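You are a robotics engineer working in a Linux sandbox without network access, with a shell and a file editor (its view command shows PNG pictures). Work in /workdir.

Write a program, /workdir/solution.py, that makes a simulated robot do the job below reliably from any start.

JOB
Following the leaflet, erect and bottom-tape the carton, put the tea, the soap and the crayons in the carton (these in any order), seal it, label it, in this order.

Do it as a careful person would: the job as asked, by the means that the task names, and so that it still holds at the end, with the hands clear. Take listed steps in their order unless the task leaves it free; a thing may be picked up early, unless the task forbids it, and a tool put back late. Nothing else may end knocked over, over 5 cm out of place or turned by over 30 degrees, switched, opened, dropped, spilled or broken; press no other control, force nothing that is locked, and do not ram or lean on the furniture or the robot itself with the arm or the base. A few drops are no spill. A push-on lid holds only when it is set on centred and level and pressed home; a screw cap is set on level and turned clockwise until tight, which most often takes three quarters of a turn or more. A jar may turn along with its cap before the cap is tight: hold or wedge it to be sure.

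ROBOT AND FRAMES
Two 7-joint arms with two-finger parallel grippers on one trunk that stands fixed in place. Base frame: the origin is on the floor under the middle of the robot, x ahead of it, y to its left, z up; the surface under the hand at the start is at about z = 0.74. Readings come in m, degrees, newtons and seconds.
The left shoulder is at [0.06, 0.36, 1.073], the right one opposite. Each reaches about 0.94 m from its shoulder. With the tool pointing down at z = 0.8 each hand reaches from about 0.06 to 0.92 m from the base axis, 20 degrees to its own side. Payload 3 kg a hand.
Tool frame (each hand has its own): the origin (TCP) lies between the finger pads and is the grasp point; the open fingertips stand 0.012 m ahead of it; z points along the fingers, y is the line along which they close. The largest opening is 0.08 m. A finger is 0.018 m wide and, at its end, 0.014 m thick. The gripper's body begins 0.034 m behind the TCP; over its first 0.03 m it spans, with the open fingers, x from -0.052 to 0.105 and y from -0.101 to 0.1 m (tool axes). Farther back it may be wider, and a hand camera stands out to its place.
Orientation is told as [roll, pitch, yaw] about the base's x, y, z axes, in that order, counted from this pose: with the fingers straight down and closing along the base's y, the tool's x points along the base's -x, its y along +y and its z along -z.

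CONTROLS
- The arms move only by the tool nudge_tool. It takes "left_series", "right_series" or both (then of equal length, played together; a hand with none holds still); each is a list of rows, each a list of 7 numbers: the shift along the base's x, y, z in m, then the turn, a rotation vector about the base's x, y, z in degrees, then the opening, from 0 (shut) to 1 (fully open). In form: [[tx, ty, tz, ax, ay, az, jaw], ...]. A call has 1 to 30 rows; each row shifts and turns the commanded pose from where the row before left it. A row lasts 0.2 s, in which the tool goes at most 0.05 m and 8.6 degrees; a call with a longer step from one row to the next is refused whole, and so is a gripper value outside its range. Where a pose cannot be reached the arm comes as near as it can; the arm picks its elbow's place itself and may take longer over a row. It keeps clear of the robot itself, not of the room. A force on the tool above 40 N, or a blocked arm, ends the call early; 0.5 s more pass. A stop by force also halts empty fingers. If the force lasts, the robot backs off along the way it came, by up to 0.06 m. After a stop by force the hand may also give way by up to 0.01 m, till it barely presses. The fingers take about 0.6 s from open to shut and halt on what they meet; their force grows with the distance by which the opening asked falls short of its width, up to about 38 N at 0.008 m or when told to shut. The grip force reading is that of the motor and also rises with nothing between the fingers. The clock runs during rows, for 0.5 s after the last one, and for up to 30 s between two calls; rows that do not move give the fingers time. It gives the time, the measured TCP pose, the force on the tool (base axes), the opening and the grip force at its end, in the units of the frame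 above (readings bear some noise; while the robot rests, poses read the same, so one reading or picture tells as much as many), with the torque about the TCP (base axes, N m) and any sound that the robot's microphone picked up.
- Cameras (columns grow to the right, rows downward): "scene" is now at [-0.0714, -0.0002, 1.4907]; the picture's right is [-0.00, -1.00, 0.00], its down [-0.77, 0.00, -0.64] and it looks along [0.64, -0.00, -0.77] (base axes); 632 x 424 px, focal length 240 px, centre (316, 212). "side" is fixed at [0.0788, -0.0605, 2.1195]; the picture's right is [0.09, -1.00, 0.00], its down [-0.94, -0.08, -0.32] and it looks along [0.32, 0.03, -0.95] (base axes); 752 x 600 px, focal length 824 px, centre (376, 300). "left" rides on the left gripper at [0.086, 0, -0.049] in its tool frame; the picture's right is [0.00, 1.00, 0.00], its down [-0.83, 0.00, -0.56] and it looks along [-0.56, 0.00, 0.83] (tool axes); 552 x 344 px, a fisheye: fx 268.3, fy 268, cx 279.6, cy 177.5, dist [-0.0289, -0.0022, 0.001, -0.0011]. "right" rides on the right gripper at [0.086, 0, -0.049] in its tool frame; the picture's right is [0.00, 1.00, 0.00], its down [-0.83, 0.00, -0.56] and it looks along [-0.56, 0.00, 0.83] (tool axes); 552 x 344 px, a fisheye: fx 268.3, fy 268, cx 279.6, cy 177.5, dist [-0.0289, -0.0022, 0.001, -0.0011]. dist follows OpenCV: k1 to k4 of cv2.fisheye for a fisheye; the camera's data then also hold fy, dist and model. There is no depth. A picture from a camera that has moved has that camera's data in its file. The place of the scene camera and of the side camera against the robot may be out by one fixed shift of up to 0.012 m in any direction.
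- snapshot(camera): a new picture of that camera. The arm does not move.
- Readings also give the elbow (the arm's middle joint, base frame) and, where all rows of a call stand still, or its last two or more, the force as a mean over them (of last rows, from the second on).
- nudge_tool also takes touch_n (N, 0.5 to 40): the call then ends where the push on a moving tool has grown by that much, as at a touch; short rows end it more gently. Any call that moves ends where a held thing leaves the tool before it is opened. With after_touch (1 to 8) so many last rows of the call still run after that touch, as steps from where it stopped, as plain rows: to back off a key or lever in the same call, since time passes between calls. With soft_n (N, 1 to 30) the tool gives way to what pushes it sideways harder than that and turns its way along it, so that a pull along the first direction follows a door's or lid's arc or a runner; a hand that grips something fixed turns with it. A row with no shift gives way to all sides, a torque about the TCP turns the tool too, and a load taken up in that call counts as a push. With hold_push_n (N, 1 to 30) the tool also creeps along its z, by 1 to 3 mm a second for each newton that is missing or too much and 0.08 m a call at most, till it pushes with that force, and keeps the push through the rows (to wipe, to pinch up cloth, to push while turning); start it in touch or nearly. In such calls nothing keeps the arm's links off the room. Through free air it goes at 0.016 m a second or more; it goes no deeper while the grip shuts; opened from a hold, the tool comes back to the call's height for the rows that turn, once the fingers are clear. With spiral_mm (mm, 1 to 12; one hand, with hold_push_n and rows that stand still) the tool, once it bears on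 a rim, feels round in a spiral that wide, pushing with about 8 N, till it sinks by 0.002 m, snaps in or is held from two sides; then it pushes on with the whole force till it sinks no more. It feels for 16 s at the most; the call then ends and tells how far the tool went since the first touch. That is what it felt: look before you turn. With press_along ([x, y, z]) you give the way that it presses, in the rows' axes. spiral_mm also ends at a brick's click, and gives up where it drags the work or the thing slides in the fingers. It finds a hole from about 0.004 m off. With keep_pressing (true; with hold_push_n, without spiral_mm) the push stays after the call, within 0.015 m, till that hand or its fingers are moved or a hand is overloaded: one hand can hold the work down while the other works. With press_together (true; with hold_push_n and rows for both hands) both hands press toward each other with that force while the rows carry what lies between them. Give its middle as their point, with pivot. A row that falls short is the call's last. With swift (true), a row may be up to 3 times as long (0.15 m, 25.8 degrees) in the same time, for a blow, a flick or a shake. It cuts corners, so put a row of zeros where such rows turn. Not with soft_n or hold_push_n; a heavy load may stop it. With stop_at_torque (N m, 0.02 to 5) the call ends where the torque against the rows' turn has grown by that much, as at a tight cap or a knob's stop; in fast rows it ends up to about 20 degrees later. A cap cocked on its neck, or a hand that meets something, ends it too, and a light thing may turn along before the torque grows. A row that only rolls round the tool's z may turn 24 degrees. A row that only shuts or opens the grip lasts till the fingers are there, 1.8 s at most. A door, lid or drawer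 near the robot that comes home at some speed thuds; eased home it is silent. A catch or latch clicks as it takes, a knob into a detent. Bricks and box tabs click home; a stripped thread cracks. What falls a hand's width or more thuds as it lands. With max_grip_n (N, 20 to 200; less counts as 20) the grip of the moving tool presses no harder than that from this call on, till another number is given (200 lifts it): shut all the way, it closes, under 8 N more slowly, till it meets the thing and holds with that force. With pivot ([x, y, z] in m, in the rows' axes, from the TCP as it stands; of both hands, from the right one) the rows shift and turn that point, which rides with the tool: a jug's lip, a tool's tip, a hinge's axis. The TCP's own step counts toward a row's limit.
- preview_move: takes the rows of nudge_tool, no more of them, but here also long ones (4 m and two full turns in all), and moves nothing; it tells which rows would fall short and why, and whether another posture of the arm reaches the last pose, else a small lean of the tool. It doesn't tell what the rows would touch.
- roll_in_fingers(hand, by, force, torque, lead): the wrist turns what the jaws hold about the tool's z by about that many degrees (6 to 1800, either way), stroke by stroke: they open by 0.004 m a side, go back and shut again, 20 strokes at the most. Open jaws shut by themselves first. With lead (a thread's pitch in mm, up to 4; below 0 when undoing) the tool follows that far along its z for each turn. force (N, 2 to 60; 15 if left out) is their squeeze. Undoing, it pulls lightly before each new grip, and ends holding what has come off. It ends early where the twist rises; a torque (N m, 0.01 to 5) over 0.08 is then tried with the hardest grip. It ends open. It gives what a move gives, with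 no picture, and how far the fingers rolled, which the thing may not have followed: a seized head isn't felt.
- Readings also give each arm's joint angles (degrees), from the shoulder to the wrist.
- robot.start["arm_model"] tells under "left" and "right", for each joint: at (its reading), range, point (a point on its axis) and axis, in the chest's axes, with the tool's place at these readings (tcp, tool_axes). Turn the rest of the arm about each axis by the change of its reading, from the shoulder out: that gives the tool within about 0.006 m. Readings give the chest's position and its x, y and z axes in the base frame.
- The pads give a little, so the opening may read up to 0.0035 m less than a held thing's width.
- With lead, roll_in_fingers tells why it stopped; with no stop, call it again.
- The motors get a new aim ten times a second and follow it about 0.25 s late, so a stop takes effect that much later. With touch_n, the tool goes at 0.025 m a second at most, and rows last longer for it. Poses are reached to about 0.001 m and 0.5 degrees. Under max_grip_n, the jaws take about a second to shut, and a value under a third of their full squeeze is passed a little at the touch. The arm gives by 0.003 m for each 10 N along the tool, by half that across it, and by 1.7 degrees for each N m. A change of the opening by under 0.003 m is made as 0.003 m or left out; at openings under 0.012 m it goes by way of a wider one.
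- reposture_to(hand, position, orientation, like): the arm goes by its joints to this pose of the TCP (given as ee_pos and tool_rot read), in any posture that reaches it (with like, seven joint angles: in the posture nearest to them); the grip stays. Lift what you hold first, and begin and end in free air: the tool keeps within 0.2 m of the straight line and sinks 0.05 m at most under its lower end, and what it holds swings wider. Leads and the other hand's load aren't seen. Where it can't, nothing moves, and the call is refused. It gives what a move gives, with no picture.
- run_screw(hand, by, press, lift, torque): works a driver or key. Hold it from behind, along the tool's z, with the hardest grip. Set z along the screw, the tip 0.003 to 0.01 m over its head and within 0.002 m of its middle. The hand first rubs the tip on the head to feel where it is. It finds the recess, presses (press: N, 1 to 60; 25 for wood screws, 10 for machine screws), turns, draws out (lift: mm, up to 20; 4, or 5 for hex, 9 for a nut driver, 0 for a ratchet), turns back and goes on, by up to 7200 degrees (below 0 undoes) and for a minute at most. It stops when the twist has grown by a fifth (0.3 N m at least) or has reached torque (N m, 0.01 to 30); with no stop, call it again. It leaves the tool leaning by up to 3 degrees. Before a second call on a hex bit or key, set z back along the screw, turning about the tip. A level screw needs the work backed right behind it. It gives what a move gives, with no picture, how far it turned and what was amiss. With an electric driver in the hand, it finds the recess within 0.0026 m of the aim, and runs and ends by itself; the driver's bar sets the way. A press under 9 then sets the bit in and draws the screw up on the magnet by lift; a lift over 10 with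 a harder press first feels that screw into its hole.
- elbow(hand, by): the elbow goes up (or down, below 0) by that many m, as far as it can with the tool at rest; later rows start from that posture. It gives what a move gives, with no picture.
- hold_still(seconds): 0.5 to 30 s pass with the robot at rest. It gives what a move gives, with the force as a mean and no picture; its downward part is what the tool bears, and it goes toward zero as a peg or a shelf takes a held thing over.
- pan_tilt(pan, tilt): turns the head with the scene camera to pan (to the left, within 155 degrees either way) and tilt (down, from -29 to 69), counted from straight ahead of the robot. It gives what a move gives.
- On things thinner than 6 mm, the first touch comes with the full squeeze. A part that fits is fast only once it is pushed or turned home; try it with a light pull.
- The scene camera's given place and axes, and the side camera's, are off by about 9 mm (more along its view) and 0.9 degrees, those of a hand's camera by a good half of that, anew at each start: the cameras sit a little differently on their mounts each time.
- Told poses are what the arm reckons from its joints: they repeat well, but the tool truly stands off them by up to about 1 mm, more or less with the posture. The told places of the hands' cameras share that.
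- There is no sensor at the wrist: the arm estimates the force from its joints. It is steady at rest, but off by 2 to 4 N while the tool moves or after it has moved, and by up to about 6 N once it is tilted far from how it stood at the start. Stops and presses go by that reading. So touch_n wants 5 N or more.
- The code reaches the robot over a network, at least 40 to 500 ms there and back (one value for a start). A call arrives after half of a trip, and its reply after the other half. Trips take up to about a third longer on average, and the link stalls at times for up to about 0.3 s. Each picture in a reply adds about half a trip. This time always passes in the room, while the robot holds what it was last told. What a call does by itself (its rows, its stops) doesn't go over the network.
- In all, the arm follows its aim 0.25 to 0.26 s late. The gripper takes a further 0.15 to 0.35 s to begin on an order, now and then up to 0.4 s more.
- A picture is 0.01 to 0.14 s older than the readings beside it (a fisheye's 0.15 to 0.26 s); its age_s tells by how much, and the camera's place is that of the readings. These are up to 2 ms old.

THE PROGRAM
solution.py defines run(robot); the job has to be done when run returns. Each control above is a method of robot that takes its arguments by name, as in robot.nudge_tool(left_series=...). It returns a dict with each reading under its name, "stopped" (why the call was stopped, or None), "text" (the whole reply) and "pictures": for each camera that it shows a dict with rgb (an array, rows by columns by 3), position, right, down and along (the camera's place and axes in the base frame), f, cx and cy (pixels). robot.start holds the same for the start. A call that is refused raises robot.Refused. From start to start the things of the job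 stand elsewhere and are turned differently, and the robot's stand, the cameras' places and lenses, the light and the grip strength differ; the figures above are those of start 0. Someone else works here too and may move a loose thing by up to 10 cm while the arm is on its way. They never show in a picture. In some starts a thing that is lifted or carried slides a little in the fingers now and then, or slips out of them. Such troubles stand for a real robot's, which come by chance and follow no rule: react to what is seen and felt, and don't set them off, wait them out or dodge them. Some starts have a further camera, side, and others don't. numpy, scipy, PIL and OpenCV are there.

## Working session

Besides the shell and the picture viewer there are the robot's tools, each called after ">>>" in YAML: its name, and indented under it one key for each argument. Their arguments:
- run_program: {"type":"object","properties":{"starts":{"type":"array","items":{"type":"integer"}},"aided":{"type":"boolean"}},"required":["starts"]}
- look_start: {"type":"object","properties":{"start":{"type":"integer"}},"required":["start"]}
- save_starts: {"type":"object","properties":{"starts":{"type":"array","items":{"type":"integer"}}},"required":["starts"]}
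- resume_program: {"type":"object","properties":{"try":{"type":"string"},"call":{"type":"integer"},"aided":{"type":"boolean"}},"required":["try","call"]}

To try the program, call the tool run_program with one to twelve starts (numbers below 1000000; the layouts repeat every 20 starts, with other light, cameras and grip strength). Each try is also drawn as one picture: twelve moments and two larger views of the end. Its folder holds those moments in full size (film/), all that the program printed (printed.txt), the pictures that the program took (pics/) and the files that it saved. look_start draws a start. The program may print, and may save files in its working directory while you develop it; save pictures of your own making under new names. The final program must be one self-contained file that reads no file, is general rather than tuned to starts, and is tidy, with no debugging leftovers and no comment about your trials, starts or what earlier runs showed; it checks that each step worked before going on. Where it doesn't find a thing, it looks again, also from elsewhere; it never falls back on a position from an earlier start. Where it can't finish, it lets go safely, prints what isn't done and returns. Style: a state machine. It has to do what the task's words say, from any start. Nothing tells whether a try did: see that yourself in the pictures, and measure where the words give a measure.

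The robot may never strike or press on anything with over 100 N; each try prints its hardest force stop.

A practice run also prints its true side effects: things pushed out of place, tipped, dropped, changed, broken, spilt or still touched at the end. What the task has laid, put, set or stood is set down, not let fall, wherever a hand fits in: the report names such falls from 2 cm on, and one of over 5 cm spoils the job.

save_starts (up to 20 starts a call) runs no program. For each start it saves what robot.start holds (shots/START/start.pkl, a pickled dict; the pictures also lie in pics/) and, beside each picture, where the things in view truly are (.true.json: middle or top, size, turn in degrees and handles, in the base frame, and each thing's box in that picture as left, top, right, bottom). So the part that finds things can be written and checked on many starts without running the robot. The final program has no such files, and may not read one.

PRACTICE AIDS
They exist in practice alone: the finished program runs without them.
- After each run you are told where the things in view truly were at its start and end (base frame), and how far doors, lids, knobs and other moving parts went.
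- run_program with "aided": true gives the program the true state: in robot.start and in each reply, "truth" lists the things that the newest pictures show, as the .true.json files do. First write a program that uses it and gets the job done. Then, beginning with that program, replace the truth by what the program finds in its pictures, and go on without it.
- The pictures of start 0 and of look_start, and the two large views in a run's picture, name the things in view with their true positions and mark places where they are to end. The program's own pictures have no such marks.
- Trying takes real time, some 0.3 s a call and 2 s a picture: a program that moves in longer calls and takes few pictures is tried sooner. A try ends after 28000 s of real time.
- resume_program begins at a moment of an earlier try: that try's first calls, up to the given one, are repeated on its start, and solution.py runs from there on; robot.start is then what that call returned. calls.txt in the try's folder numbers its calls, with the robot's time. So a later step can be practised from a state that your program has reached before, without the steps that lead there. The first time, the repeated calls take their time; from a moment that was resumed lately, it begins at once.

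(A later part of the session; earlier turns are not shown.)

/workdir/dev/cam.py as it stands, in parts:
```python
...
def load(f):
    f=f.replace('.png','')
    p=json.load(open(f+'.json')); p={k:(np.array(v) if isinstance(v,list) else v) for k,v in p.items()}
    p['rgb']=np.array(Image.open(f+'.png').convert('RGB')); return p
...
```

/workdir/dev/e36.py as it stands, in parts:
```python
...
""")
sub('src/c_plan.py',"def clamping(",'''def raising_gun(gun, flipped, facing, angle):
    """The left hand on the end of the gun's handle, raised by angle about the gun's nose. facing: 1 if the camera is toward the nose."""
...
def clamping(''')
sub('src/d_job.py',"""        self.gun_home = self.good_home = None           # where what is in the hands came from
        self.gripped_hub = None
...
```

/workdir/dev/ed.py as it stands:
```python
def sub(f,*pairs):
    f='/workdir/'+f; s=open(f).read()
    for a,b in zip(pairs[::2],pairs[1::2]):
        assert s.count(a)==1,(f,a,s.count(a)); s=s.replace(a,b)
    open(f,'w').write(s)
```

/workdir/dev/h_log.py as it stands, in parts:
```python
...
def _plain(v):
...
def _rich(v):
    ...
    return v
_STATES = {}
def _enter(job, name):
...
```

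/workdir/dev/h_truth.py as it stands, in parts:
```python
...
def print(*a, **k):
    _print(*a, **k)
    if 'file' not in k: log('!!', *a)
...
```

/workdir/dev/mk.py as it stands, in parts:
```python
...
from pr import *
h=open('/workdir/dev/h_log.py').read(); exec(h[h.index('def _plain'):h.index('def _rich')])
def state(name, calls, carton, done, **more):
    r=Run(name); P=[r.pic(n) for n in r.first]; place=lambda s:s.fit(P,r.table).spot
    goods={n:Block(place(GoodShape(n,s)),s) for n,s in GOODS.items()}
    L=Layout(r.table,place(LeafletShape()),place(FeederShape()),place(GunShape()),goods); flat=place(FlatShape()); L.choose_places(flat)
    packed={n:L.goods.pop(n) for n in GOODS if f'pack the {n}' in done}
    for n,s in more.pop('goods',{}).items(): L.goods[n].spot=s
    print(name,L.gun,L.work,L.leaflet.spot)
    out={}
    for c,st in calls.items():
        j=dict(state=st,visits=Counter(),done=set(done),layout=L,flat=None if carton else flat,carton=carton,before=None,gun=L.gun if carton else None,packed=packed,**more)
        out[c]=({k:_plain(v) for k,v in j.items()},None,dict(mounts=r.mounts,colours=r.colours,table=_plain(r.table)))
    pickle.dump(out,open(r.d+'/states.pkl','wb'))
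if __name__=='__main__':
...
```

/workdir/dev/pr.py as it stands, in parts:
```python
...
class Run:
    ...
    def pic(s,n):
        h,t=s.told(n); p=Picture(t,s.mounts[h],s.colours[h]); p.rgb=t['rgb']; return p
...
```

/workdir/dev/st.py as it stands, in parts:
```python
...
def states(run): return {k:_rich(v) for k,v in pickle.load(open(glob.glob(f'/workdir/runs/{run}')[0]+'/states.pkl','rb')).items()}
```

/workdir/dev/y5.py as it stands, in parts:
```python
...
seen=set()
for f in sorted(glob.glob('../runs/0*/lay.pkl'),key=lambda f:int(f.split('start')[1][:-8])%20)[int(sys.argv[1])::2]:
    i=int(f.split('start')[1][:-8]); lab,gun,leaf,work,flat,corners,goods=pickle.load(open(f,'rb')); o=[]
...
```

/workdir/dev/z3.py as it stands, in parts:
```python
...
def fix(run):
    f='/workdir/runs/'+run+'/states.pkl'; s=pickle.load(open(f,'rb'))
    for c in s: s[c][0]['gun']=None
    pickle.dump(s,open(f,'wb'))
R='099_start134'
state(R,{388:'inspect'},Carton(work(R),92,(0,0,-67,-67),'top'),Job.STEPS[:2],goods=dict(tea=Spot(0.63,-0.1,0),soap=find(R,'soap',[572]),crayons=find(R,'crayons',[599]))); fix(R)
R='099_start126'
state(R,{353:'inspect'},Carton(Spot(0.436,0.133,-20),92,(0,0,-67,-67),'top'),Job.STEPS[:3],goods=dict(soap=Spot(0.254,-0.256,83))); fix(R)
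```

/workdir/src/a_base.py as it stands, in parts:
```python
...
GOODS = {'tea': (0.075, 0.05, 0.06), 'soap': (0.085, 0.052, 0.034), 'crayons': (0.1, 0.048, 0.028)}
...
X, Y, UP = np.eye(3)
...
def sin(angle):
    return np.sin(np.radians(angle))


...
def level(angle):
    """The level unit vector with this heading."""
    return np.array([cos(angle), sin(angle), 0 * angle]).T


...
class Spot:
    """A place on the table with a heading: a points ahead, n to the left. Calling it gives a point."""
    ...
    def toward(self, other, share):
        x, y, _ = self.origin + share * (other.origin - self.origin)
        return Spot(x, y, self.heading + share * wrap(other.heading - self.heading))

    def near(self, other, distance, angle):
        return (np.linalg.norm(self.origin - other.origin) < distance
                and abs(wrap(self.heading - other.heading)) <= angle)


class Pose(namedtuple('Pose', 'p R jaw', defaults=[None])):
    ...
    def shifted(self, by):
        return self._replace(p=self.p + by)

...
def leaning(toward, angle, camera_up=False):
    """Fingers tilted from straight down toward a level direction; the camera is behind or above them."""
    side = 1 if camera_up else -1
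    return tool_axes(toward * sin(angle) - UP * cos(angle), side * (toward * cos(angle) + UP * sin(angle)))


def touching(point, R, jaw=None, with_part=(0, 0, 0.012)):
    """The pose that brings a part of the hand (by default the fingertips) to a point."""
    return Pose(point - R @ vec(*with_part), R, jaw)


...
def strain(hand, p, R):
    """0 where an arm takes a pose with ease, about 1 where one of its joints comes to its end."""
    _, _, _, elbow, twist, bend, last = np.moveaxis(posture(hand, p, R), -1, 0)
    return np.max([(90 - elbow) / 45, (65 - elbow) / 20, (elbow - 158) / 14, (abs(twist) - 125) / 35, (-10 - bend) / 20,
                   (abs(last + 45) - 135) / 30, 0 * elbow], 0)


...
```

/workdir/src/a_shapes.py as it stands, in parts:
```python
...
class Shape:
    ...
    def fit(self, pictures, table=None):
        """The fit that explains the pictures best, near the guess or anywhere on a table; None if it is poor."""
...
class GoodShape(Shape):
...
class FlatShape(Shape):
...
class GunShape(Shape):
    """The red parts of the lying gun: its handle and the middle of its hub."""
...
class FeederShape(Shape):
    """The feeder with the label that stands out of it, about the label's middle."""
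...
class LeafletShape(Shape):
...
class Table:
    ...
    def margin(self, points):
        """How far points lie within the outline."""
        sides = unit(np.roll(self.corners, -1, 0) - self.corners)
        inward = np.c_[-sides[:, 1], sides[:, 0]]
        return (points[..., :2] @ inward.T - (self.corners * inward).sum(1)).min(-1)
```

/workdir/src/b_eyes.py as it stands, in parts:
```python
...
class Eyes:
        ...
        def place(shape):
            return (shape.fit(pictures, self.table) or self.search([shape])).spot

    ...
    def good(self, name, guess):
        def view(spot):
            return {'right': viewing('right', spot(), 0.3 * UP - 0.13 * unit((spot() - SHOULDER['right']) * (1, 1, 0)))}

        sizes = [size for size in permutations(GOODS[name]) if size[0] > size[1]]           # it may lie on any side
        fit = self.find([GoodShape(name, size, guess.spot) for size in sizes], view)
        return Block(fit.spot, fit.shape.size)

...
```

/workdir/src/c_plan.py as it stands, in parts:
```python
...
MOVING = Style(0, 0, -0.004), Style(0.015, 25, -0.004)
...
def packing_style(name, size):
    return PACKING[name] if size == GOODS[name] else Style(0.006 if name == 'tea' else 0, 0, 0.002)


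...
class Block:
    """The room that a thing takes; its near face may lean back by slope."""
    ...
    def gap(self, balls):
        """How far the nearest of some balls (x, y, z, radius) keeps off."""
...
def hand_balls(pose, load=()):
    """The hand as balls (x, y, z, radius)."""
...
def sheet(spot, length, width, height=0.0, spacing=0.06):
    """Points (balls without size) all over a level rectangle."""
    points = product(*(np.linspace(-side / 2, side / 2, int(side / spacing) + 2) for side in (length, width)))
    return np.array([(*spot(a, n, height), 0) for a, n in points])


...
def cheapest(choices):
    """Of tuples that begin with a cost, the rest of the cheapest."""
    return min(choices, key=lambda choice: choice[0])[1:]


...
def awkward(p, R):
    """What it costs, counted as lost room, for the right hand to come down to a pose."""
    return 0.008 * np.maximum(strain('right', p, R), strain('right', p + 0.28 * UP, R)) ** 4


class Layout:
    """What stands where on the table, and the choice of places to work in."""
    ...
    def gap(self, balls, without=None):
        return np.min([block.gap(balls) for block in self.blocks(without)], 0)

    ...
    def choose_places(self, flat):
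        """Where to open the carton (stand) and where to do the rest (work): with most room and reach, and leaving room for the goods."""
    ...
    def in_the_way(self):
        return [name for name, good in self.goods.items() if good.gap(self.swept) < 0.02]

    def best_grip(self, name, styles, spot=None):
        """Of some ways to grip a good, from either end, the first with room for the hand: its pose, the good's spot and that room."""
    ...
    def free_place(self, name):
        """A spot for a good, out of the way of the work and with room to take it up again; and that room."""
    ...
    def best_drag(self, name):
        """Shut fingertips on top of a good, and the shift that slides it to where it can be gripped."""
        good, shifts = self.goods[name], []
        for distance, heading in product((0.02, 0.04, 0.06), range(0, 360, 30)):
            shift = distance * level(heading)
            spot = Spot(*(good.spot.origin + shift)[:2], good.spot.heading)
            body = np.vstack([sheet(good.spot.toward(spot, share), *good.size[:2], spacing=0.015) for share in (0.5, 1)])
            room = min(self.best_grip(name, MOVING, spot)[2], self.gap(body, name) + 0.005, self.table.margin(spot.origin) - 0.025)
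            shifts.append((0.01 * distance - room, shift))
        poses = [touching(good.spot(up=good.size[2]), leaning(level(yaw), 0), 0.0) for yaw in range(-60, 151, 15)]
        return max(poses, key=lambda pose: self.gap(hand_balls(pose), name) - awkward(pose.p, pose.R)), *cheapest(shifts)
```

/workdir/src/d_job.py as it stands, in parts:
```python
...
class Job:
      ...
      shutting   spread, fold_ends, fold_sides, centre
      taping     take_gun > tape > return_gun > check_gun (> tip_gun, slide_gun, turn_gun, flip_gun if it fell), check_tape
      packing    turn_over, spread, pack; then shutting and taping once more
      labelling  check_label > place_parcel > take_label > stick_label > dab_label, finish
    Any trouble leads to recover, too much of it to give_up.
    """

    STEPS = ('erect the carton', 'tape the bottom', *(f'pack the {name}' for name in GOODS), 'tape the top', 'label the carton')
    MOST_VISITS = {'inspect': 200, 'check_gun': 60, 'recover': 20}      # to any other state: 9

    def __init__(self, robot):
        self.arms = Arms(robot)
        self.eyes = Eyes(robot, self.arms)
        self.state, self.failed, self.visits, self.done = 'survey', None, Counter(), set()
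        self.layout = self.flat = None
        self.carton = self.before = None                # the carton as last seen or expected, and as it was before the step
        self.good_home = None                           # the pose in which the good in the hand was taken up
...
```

```bash
cd /workdir && python - <<'E'
import sys; sys.path.insert(0,'dev')
from ed import sub
sub('src/c_plan.py',
"""        for distance, heading in product((0.02, 0.04, 0.06), range(0, 360, 30)):""",
"""        for distance, heading in product((0.02, 0.04, 0.06, 0.1), range(0, 360, 30)):""",
"""            body = np.vstack([sheet(good.spot.toward(spot, share), *good.size[:2], spacing=0.015) for share in (0.5, 1)])""",
"""            body = np.vstack([sheet(good.spot.toward(spot, share), *good.size[:2], spacing=0.015) for share in (0.35, 0.7, 1)])""",
"""        poses = [touching(good.spot(up=good.size[2]), leaning(level(yaw), 0), 0.0) for yaw in range(-60, 151, 15)]
        return max(poses, key=lambda pose: self.gap(hand_balls(pose), name) - awkward(pose.p, pose.R)), *cheapest(shifts)""",
"""        shift, poses = cheapest(shifts)[0], []
        for lean, yaw in product((0, -20, 20, -35, 35), range(-60, 181, 15)):
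            pose = touching(good.spot(up=good.size[2] + 0.009 * abs(sin(lean))), leaning(level(yaw), lean), 0.0)
            room = self.gap(np.vstack([hand_balls(pose.shifted(by)) for by in (0.1 * UP, 0, shift)]), name)
            poses.append((3 * awkward(pose.p, pose.R) + 1e-4 * abs(lean) - min(room, 0.025), pose))
        return cheapest(poses)[0], shift""")
sub('src/d_job.py',"{'inspect': 200, 'check_gun': 60, 'recover': 20}      #","{'inspect': 200, 'check_gun': 60, 'recover': 25, 'pack': 20, 'make_room': 16}     #")
E
cd dev && cat > z4.py <<'E'
from mk import *
exec(h[h.index('def _rich'):h.index('_STATES = ')])
np.set_printoptions(precision=3,suppress=True,linewidth=200)
for R,c,name,spots,size in (('099_start126',353,'soap',[Spot(0.299,-0.223,89),Spot(0.254,-0.256,83),Spot(0.25,-0.36,83),Spot(0.25,-0.3,0),Spot(0.78,-0.3,90)],GOODS['soap']),('099_start134',388,'tea',[Spot(0.633,-0.084,65)],(0.075,0.06,0.05))):
    j=_rich(pickle.load(open('/workdir/runs/'+R+'/states.pkl','rb'))[c][0]); L=j['layout']; L.open_carton=j['carton'].box
    for sp in spots:
        L.goods[name]=Block(sp,size)
        for i in range(4):
            g=L.goods[name]; a=L.best_grip(name,[packing_style(name,size)])[2]; b=L.best_grip(name,MOVING)[2]
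            print(g.spot,'pack room %.4f move room %.4f'%(a,b),end=' ')
            if a>=0.003 or b>=0.001: print('done'); break
            p,s=L.best_drag(name); print('drag',s,'z',p.R[:,2],'strain',[round(float(strain('right',p.p+d,p.R)),2) for d in (0,0.1*UP,0.28*UP,s)])
            g.spot=Spot(*(g.spot.origin+s)[:2],g.spot.heading)
        print()
E
OMP_NUM_THREADS=1 python z4.py
```

```text
(0.299, -0.223) heading 89.0 pack room 0.0028 move room -0.0001 drag [0.052 0.03  0.   ] z [-0.296 -0.171 -0.94 ] strain [0.36, 0.41, 0.0, 0.0]
(0.351, -0.193) heading 89.0 pack room 0.0078 move room 0.0076 done

(0.254, -0.256) heading 83.0 pack room -0.0041 move room -0.0062 drag [0.087 0.05  0.   ] z [-0.406 -0.406 -0.819] strain [0.31, 0.39, 0.0, 0.0]
(0.341, -0.206) heading 83.0 pack room 0.0065 move room 0.0065 done

(0.250, -0.360) heading 83.0 pack room -0.0160 move room -0.0093 drag [ 0.052 -0.03   0.   ] z [-0.574 -0.    -0.819] strain [0.65, 0.72, 0.0, 0.0]
(0.302, -0.390) heading 83.0 pack room 0.0048 move room 0.0059 done

(0.250, -0.300) heading 0.0 pack room 0.0055 move room -0.0010 done

(0.780, -0.300) heading 90.0 pack room 0.0079 move room 0.0079 done

(0.633, -0.084) heading 65.0 pack room -0.0237 move room -0.0212 drag [ 0.035 -0.02   0.   ] z [-0.  0. -1.] strain [0.0, 0.0, 0.0, 0.0]
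(0.668, -0.104) heading 65.0 pack room 0.0080 move room 0.0080 done
```

```bash
cd /workdir && grep -n "MOST_VISITS =" src/d_job.py && sed -n '/def best_drag/,$p' src/c_plan.py && ./B resume=99_126@353 stop=fold_ends
```

```text
17:    MOST_VISITS = {'inspect': 200, 'check_gun': 60, 'recover': 25, 'pack': 20, 'make_room': 16}     # to any other state: 9
    def best_drag(self, name):
        """Shut fingertips on top of a good, and the shift that slides it to where it can be gripped."""
        good, shifts = self.goods[name], []
        for distance, heading in product((0.02, 0.04, 0.06, 0.1), range(0, 360, 30)):
            shift = distance * level(heading)
            spot = Spot(*(good.spot.origin + shift)[:2], good.spot.heading)
            body = np.vstack([sheet(good.spot.toward(spot, share), *good.size[:2], spacing=0.015) for share in (0.35, 0.7, 1)])
            room = min(self.best_grip(name, MOVING, spot)[2], self.gap(body, name) + 0.005, self.table.margin(spot.origin) - 0.025)
            shifts.append((0.01 * distance - room, shift))
        shift, poses = cheapest(shifts)[0], []
        for lean, yaw in product((0, -20, 20, -35, 35), range(-60, 181, 15)):
            pose = touching(good.spot(up=good.size[2] + 0.009 * abs(sin(lean))), leaning(level(yaw), lean), 0.0)
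            room = self.gap(np.vstack([hand_balls(pose.shifted(by)) for by in (0.1 * UP, 0, shift)]), name)
            poses.append((3 * awkward(pose.p, pose.R) + 1e-4 * abs(lean) - min(room, 0.025), pose))
        return cheapest(poses)[0], shift
```

>>> resume_program:
  try: "099_start126"
  call: 353

```text
start 126: the program ran to its end; ended at 808 s after 75 calls; force stops 0; side effects: none; picture: runs/102_start126/film.png
truly, at the start (base frame, m): tea middle [0.306, -0.112, 0.77], turned 101.0 degrees; carton inside top [0.393, 0.232, 0.813], turned -111.0 degrees; soap middle [0.299, -0.223, 0.757], turned -1.0 degrees; crayons middle [0.378, -0.338, 0.754], turned 12.0 degrees; return waybill middle [0.505, -0.139, 0.815], turned -93.0 degrees; label feeder middle [0.532, -0.14, 0.777], turned -93.0 degrees; carton left wall middle [0.446, 0.244, 0.748], turned to 2.0 degrees (shut 90.0, open 0.0); red tape gun middle [0.458, 0.442, 0.769], turned -1.0 degrees; carton left bottom flap middle [0.369, 0.274, 0.748], turned to 0.0 degrees (shut 90.0, open 0.0); carton left top flap middle [0.522, 0.214, 0.748], turned to 0.0 degrees (shut 90.0, open 0.0); carton front bottom flap middle [0.354, 0.247, 0.742], turned to 0.0 degrees (shut 90.0, open 0.0); carton front top flap middle [0.515, 0.184, 0.742], turned to 0.0 degrees (shut 90.0, open 0.0); leaflet middle [0.787, 0.084, 0.873], turned -93.0 degrees; carton back wall middle [0.384, 0.085, 0.751], turned to 178.0 degrees (shut 90.0, open 0.0); carton back bottom flap middle [0.303, 0.117, 0.751], turned to 0.0 degrees (shut 90.0, open 0.0); carton back top flap middle [0.464, 0.054, 0.751], turned to 0.0 degrees (shut 90.0, open 0.0)
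truly, at the end (base frame, m): carton middle [0.467, 0.199, 0.792], turned -20.0 degrees; tea middle [0.39, 0.151, 0.777], turned -110.0 degrees; carton inside top [0.442, 0.131, 0.748], turned -20.0 degrees; soap middle [0.482, 0.12, 0.764], turned -110.0 degrees; crayons middle [0.483, 0.117, 0.795], turned -110.0 degrees; return waybill middle [0.505, -0.139, 0.815], turned -93.0 degrees; carton front top flap middle [0.478, 0.23, 0.856], turned to -68.0 degrees (shut 90.0, open 0.0); carton back top flap middle [0.408, 0.032, 0.857], turned to -67.0 degrees (shut 90.0, open 0.0); carton left top flap middle [0.347, 0.165, 0.875], turned to -0.6 degrees (shut 90.0, open 0.0); carton right top flap middle [0.539, 0.096, 0.875], turned to 0.4 degrees (shut 90.0, open 0.0); carton back wall middle [0.419, 0.063, 0.792], turned to 90.6 degrees (shut 90.0, open 0.0); carton left wall middle [0.347, 0.165, 0.792], turned to 89.4 degrees (shut 90.0, open 0.0); carton front bottom flap middle [0.455, 0.165, 0.742], turned to 90.1 degrees (shut 90.0, open 0.0); carton left bottom flap middle [0.381, 0.153, 0.745], turned to 89.8 degrees (shut 90.0, open 0.0); carton right wall middle [0.539, 0.096, 0.792], turned to 89.4 degrees (shut 90.0, open 0.0); red tape gun middle [0.47, 0.442, 0.769], turned -2.0 degrees
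truly, parts that move: carton left wall turns from 90 (shut) to 0 (open) degrees: 2 at the start, 2 to 135 on the way, 89.4 at the end; carton left bottom flap turns from 90 (shut) to 0 (open) degrees: 0 at the start, 0 to 108.8 on the way, 89.8 at the end; carton left top flap turns from 90 (shut) to 0 (open) degrees: 0 at the start, -0.7 to 0 on the way, -0.6 at the end; carton front bottom flap turns from 90 (shut) to 0 (open) degrees: 0 at the start, -78.6 to 91.1 on the way, 90.1 at the end; carton front top flap turns from 90 (shut) to 0 (open) degrees: 0 at the start, -117.6 to 2.5 on the way, -68 at the end; carton back wall turns from 90 (shut) to 0 (open) degrees: 178 at the start, 45 to 178 on the way, 90.6 at the end; carton back bottom flap turns from 90 (shut) to 0 (open) degrees: 0 at the start, -80.7 to 90.3 on the way, 90 at the end; carton back top flap turns from 90 (shut) to 0 (open) degrees: 0 at the start, -115.9 to 4.8 on the way, -67 at the end
stopped at fold_ends
```

```bash
cd /workdir && d=$(ls -d runs/* | tail -1); echo $d; grep -E '==|!!|see good|drag' $d/log.txt | cut -c1-120
```

```text
runs/102_start126
== inspect @353
== pack @359
   see good soap 254 -256 83 (0.085, 0.052, 0.034)  (0.7, 0.67, 6175, True) (0.64, 0.37, 3352, True) (0.38, 0.35, 2065, 
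364 drag+2 nudge t700 R F-1,0,0 w79.9 q22,-14,0,133,-8,99,-54 
365 drag+2 repos t702 L F-1,2,1 w79.5 q11,-29,0,150,10,61,-62 R F0,0,-1 w79.9 q33,-34,0,150,-5,99,-9 
366 drag+2 nudge t703 R F-1,0,0 w0.0 q31,3,1,162,-9,48,-3 
367 drag+3 nudge t704 R F0,0,0 w0.0 q31,6,1,162,-10,45,-3 
368 drag+3 nudge t705 R F0,0,3 w0.0 q31,8,1,162,-10,44,-2 
369 drag+3 nudge t706 R F0,1,6 w0.0 q31,8,1,162,-10,44,-2 
370 drag+4 nudge t710 R F-4,-1,11 w0.0 q30,17,1,144,-9,52,-4 
== pack @370
   see good soap 341 -208 83 (0.085, 0.052, 0.034)  (0.24, 0.61, 3976, True) (0.14, 0.36, 1388, True) (0.3, 0.37, 1977, 
== inspect @395
== pack @402
   see good crayons 379 -338 102 (0.1, 0.048, 0.028)  (0.59, 0.75, 5499, True) (0.54, 0.49, 2921, True) (0.53, 0.5, 2298
== inspect @421
== fold_ends @428
!! stopped at fold_ends
```

```bash
cd /workdir/dev && export OMP_NUM_THREADS=1 && cat > z5.py <<'E'
from mk import *
exec(h[h.index('def _rich'):h.index('_STATES = ')])
part=int(sys.argv[1]); rng=np.random.default_rng(part)
runs=[f'099_start{n}' for n in range(124,136)]+[f'095_start{n}' for n in range(116,124)]
def worst(p): return max(float(strain('right',p.p+d*UP,p.R)) for d in (0,0.1,0.28))
def aside(L,name,trail):
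    pose,spot,room=L.best_grip(name,MOVING); g=L.goods[name]
    if room<0.001:
        p,s=L.best_drag(name); trail.append(('drag',round(worst(p),2),round(float(L.gap(hand_balls(p),name)),3))); g.spot=Spot(*(g.spot.origin+s)[:2],g.spot.heading); return True
    goal,room=L.free_place(name)
    if room<0: trail.append(('noroom',9,round(float(room),3))); return False
    trail.append(('move',round(worst(pose),2),0)); g.spot=goal; return True
for R in runs[part::2]:
    c='/workdir/runs/'+R+'/lay.pkl'
    if not os.path.exists(c):
        r=Run(R); P=[r.pic(n) for n in r.first]; place=lambda s:s.fit(P,r.table).spot
        L=Layout(r.table,place(LeafletShape()),place(FeederShape()),place(GunShape()),{n:Block(place(GoodShape(n,s)),s) for n,s in GOODS.items()}); L.choose_places(place(FlatShape()))
        for n in L.in_the_way(): L.goods[n].spot=L.free_place(n)[0]
        pickle.dump(_plain(L),open(c,'wb'))
    bad=n=0
    for k in range(12):
        L=_rich(pickle.load(open(c,'rb'))); L.open_carton=L.work
        names=list(GOODS); name=names[k%3]
        for o in names[:k%3]: L.goods.pop(o)
        g=L.goods[name]
        for _ in range(50):
            sp=Spot(*(g.spot.origin+rng.uniform(0.05,0.1)*level(rng.uniform(0,360)))[:2],g.spot.heading+rng.uniform(-20,20))
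            body=sheet(sp,*g.size[:2],spacing=0.02)
            if L.table.margin(body).min()>0 and L.gap(body,name)>0.005: break
        else: continue
        g.spot=sp; trail=[]; ok=False; n+=1
        for i in range(6):
            pose,_,room=L.best_grip(name,[packing_style(name,g.size)])
            if room>=0.003: trail.append(('pack',round(worst(pose),2),0)); ok=True; break
            if not aside(L,name,trail): break
        if not ok or max(t[1] for t in trail)>1.15 or min(t[2] for t in trail)<0: bad+=1; print('  ',R,name,sp,ok,trail,flush=True)
    print(R,bad,'of',n,flush=True)
E
(timeout 550 python z5.py 0 > /tmp/z0 2>&1 &  timeout 550 python z5.py 1 > /tmp/z1 2>&1; wait); cat /tmp/z0 /tmp/z1 | cut -c1-230
```

```text
Traceback (most recent call last):
  File "/workdir/dev/z5.py", line 19, in <module>
    pickle.dump(_plain(L),open(c,'wb'))
                ^^^^^^
NameError: name '_plain' is not defined
Traceback (most recent call last):
  File "/workdir/dev/z5.py", line 19, in <module>
    pickle.dump(_plain(L),open(c,'wb'))
                ^^^^^^
NameError: name '_plain' is not defined
```

```bash
cd /workdir/dev && export OMP_NUM_THREADS=1 && rm -f ../runs/*/lay.pkl && sed -i "s/h.index('def _rich'):h.index('_STATES = ')/h.index('def _plain'):h.index('_STATES = ')/" z5.py && (timeout 550 python z5.py 0 > /tmp/z0 2>&1 &  timeout 550 python z5.py 1 > /tmp/z1 2>&1; wait); cat /tmp/z0 /tmp/z1 | cut -c1-230
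```

```text
   099_start124 soap (0.519, -0.260) heading -0.0 True [('pack', 1.45, 0)]
099_start124 1 of 12
   099_start126 crayons (0.287, -0.321) heading 118.5 True [('move', 1.25, 0), ('pack', 0.38, 0)]
   099_start126 crayons (0.298, -0.335) heading 88.5 True [('move', 1.6, 0), ('pack', 0.34, 0)]
   099_start126 soap (0.277, -0.141) heading 99.8 True [('pack', 1.34, 0)]
099_start126 3 of 12
099_start128 0 of 12
099_start130 0 of 12
099_start132 0 of 12
099_start134 0 of 12
095_start116 0 of 12
095_start118 0 of 12
095_start120 0 of 12
095_start122 0 of 12
099_start125 0 of 12
099_start127 0 of 12
099_start129 0 of 12
099_start131 0 of 12
099_start133 0 of 12
099_start135 0 of 12
   095_start117 crayons (0.283, -0.282) heading 95.2 True [('drag', 1.41, 0.071), ('move', 0.97, 0), ('pack', 0.0, 0)]
095_start117 1 of 12
095_start119 0 of 12
095_start121 0 of 12
095_start123 0 of 12
```

```bash
cd /workdir && python - <<'E'
import sys; sys.path.insert(0,'dev')
from ed import sub
s=open('src/c_plan.py').read()
old="    return 0.008 * np.maximum(strain('right', p, R), strain('right', p + 0.28 * UP, R)) ** 4"
if old in s: sub('src/c_plan.py',old,"    return 0.008 * np.max([strain('right', p + height * UP, R) for height in (0, 0.1, 0.28)], 0) ** 4")
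E
cd dev && export OMP_NUM_THREADS=1 && for f in ../runs/*/lay.pkl; do [ -e ${f%.pkl}0.pkl ] || mv $f ${f%.pkl}0.pkl; done; (timeout 500 python z5.py 0 > /tmp/z0 2>&1 &  timeout 500 python z5.py 1 > /tmp/z1 2>&1; wait); cat /tmp/z0 /tmp/z1 | grep -v " 0 of" | cut -c1-230; cat > z6.py <<'E'
from mk import *
exec(h[h.index('def _plain'):h.index('_STATES = ')])
for f in sorted(glob.glob('/workdir/runs/*/lay.pkl')):
    a,b=[_rich(pickle.load(open(g,'rb'))) for g in (f[:-4]+'0.pkl',f)]
    d=[(n,x,y) for n,x,y in [('work',a.work,b.work),('stand',a.stand,b.stand)]+[(n,a.goods[n].spot,b.goods[n].spot) for n in GOODS] if not x.near(y,0.001,1)]
    if d: print(f.split('/')[3],*d)
E
python z6.py
```

```text
   095_start117 crayons (0.283, -0.282) heading 95.2 True [('drag', 0.33, -0.008), ('move', 0.47, 0), ('pack', 0.0, 0)]
095_start117 1 of 12
099_start124 ('work', (0.510, 0.140) heading -10.0, (0.490, 0.200) heading -10.0) ('stand', (0.510, 0.150) heading 0.0, (0.500, 0.210) heading 0.0) ('soap', (0.450, -0.240) heading 0.0, (0.730, 0.010) heading -30.0)
099_start134 ('crayons', (0.390, -0.350) heading 90.0, (0.410, -0.340) heading 90.0)
```

```bash
cd /workdir && ./B final && cp solution.py dev/solution_103.py && wc -l solution.py && awk '{ if (length>m) m=length } END {print m}' solution.py
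```

```text
1973 solution.py
148
```

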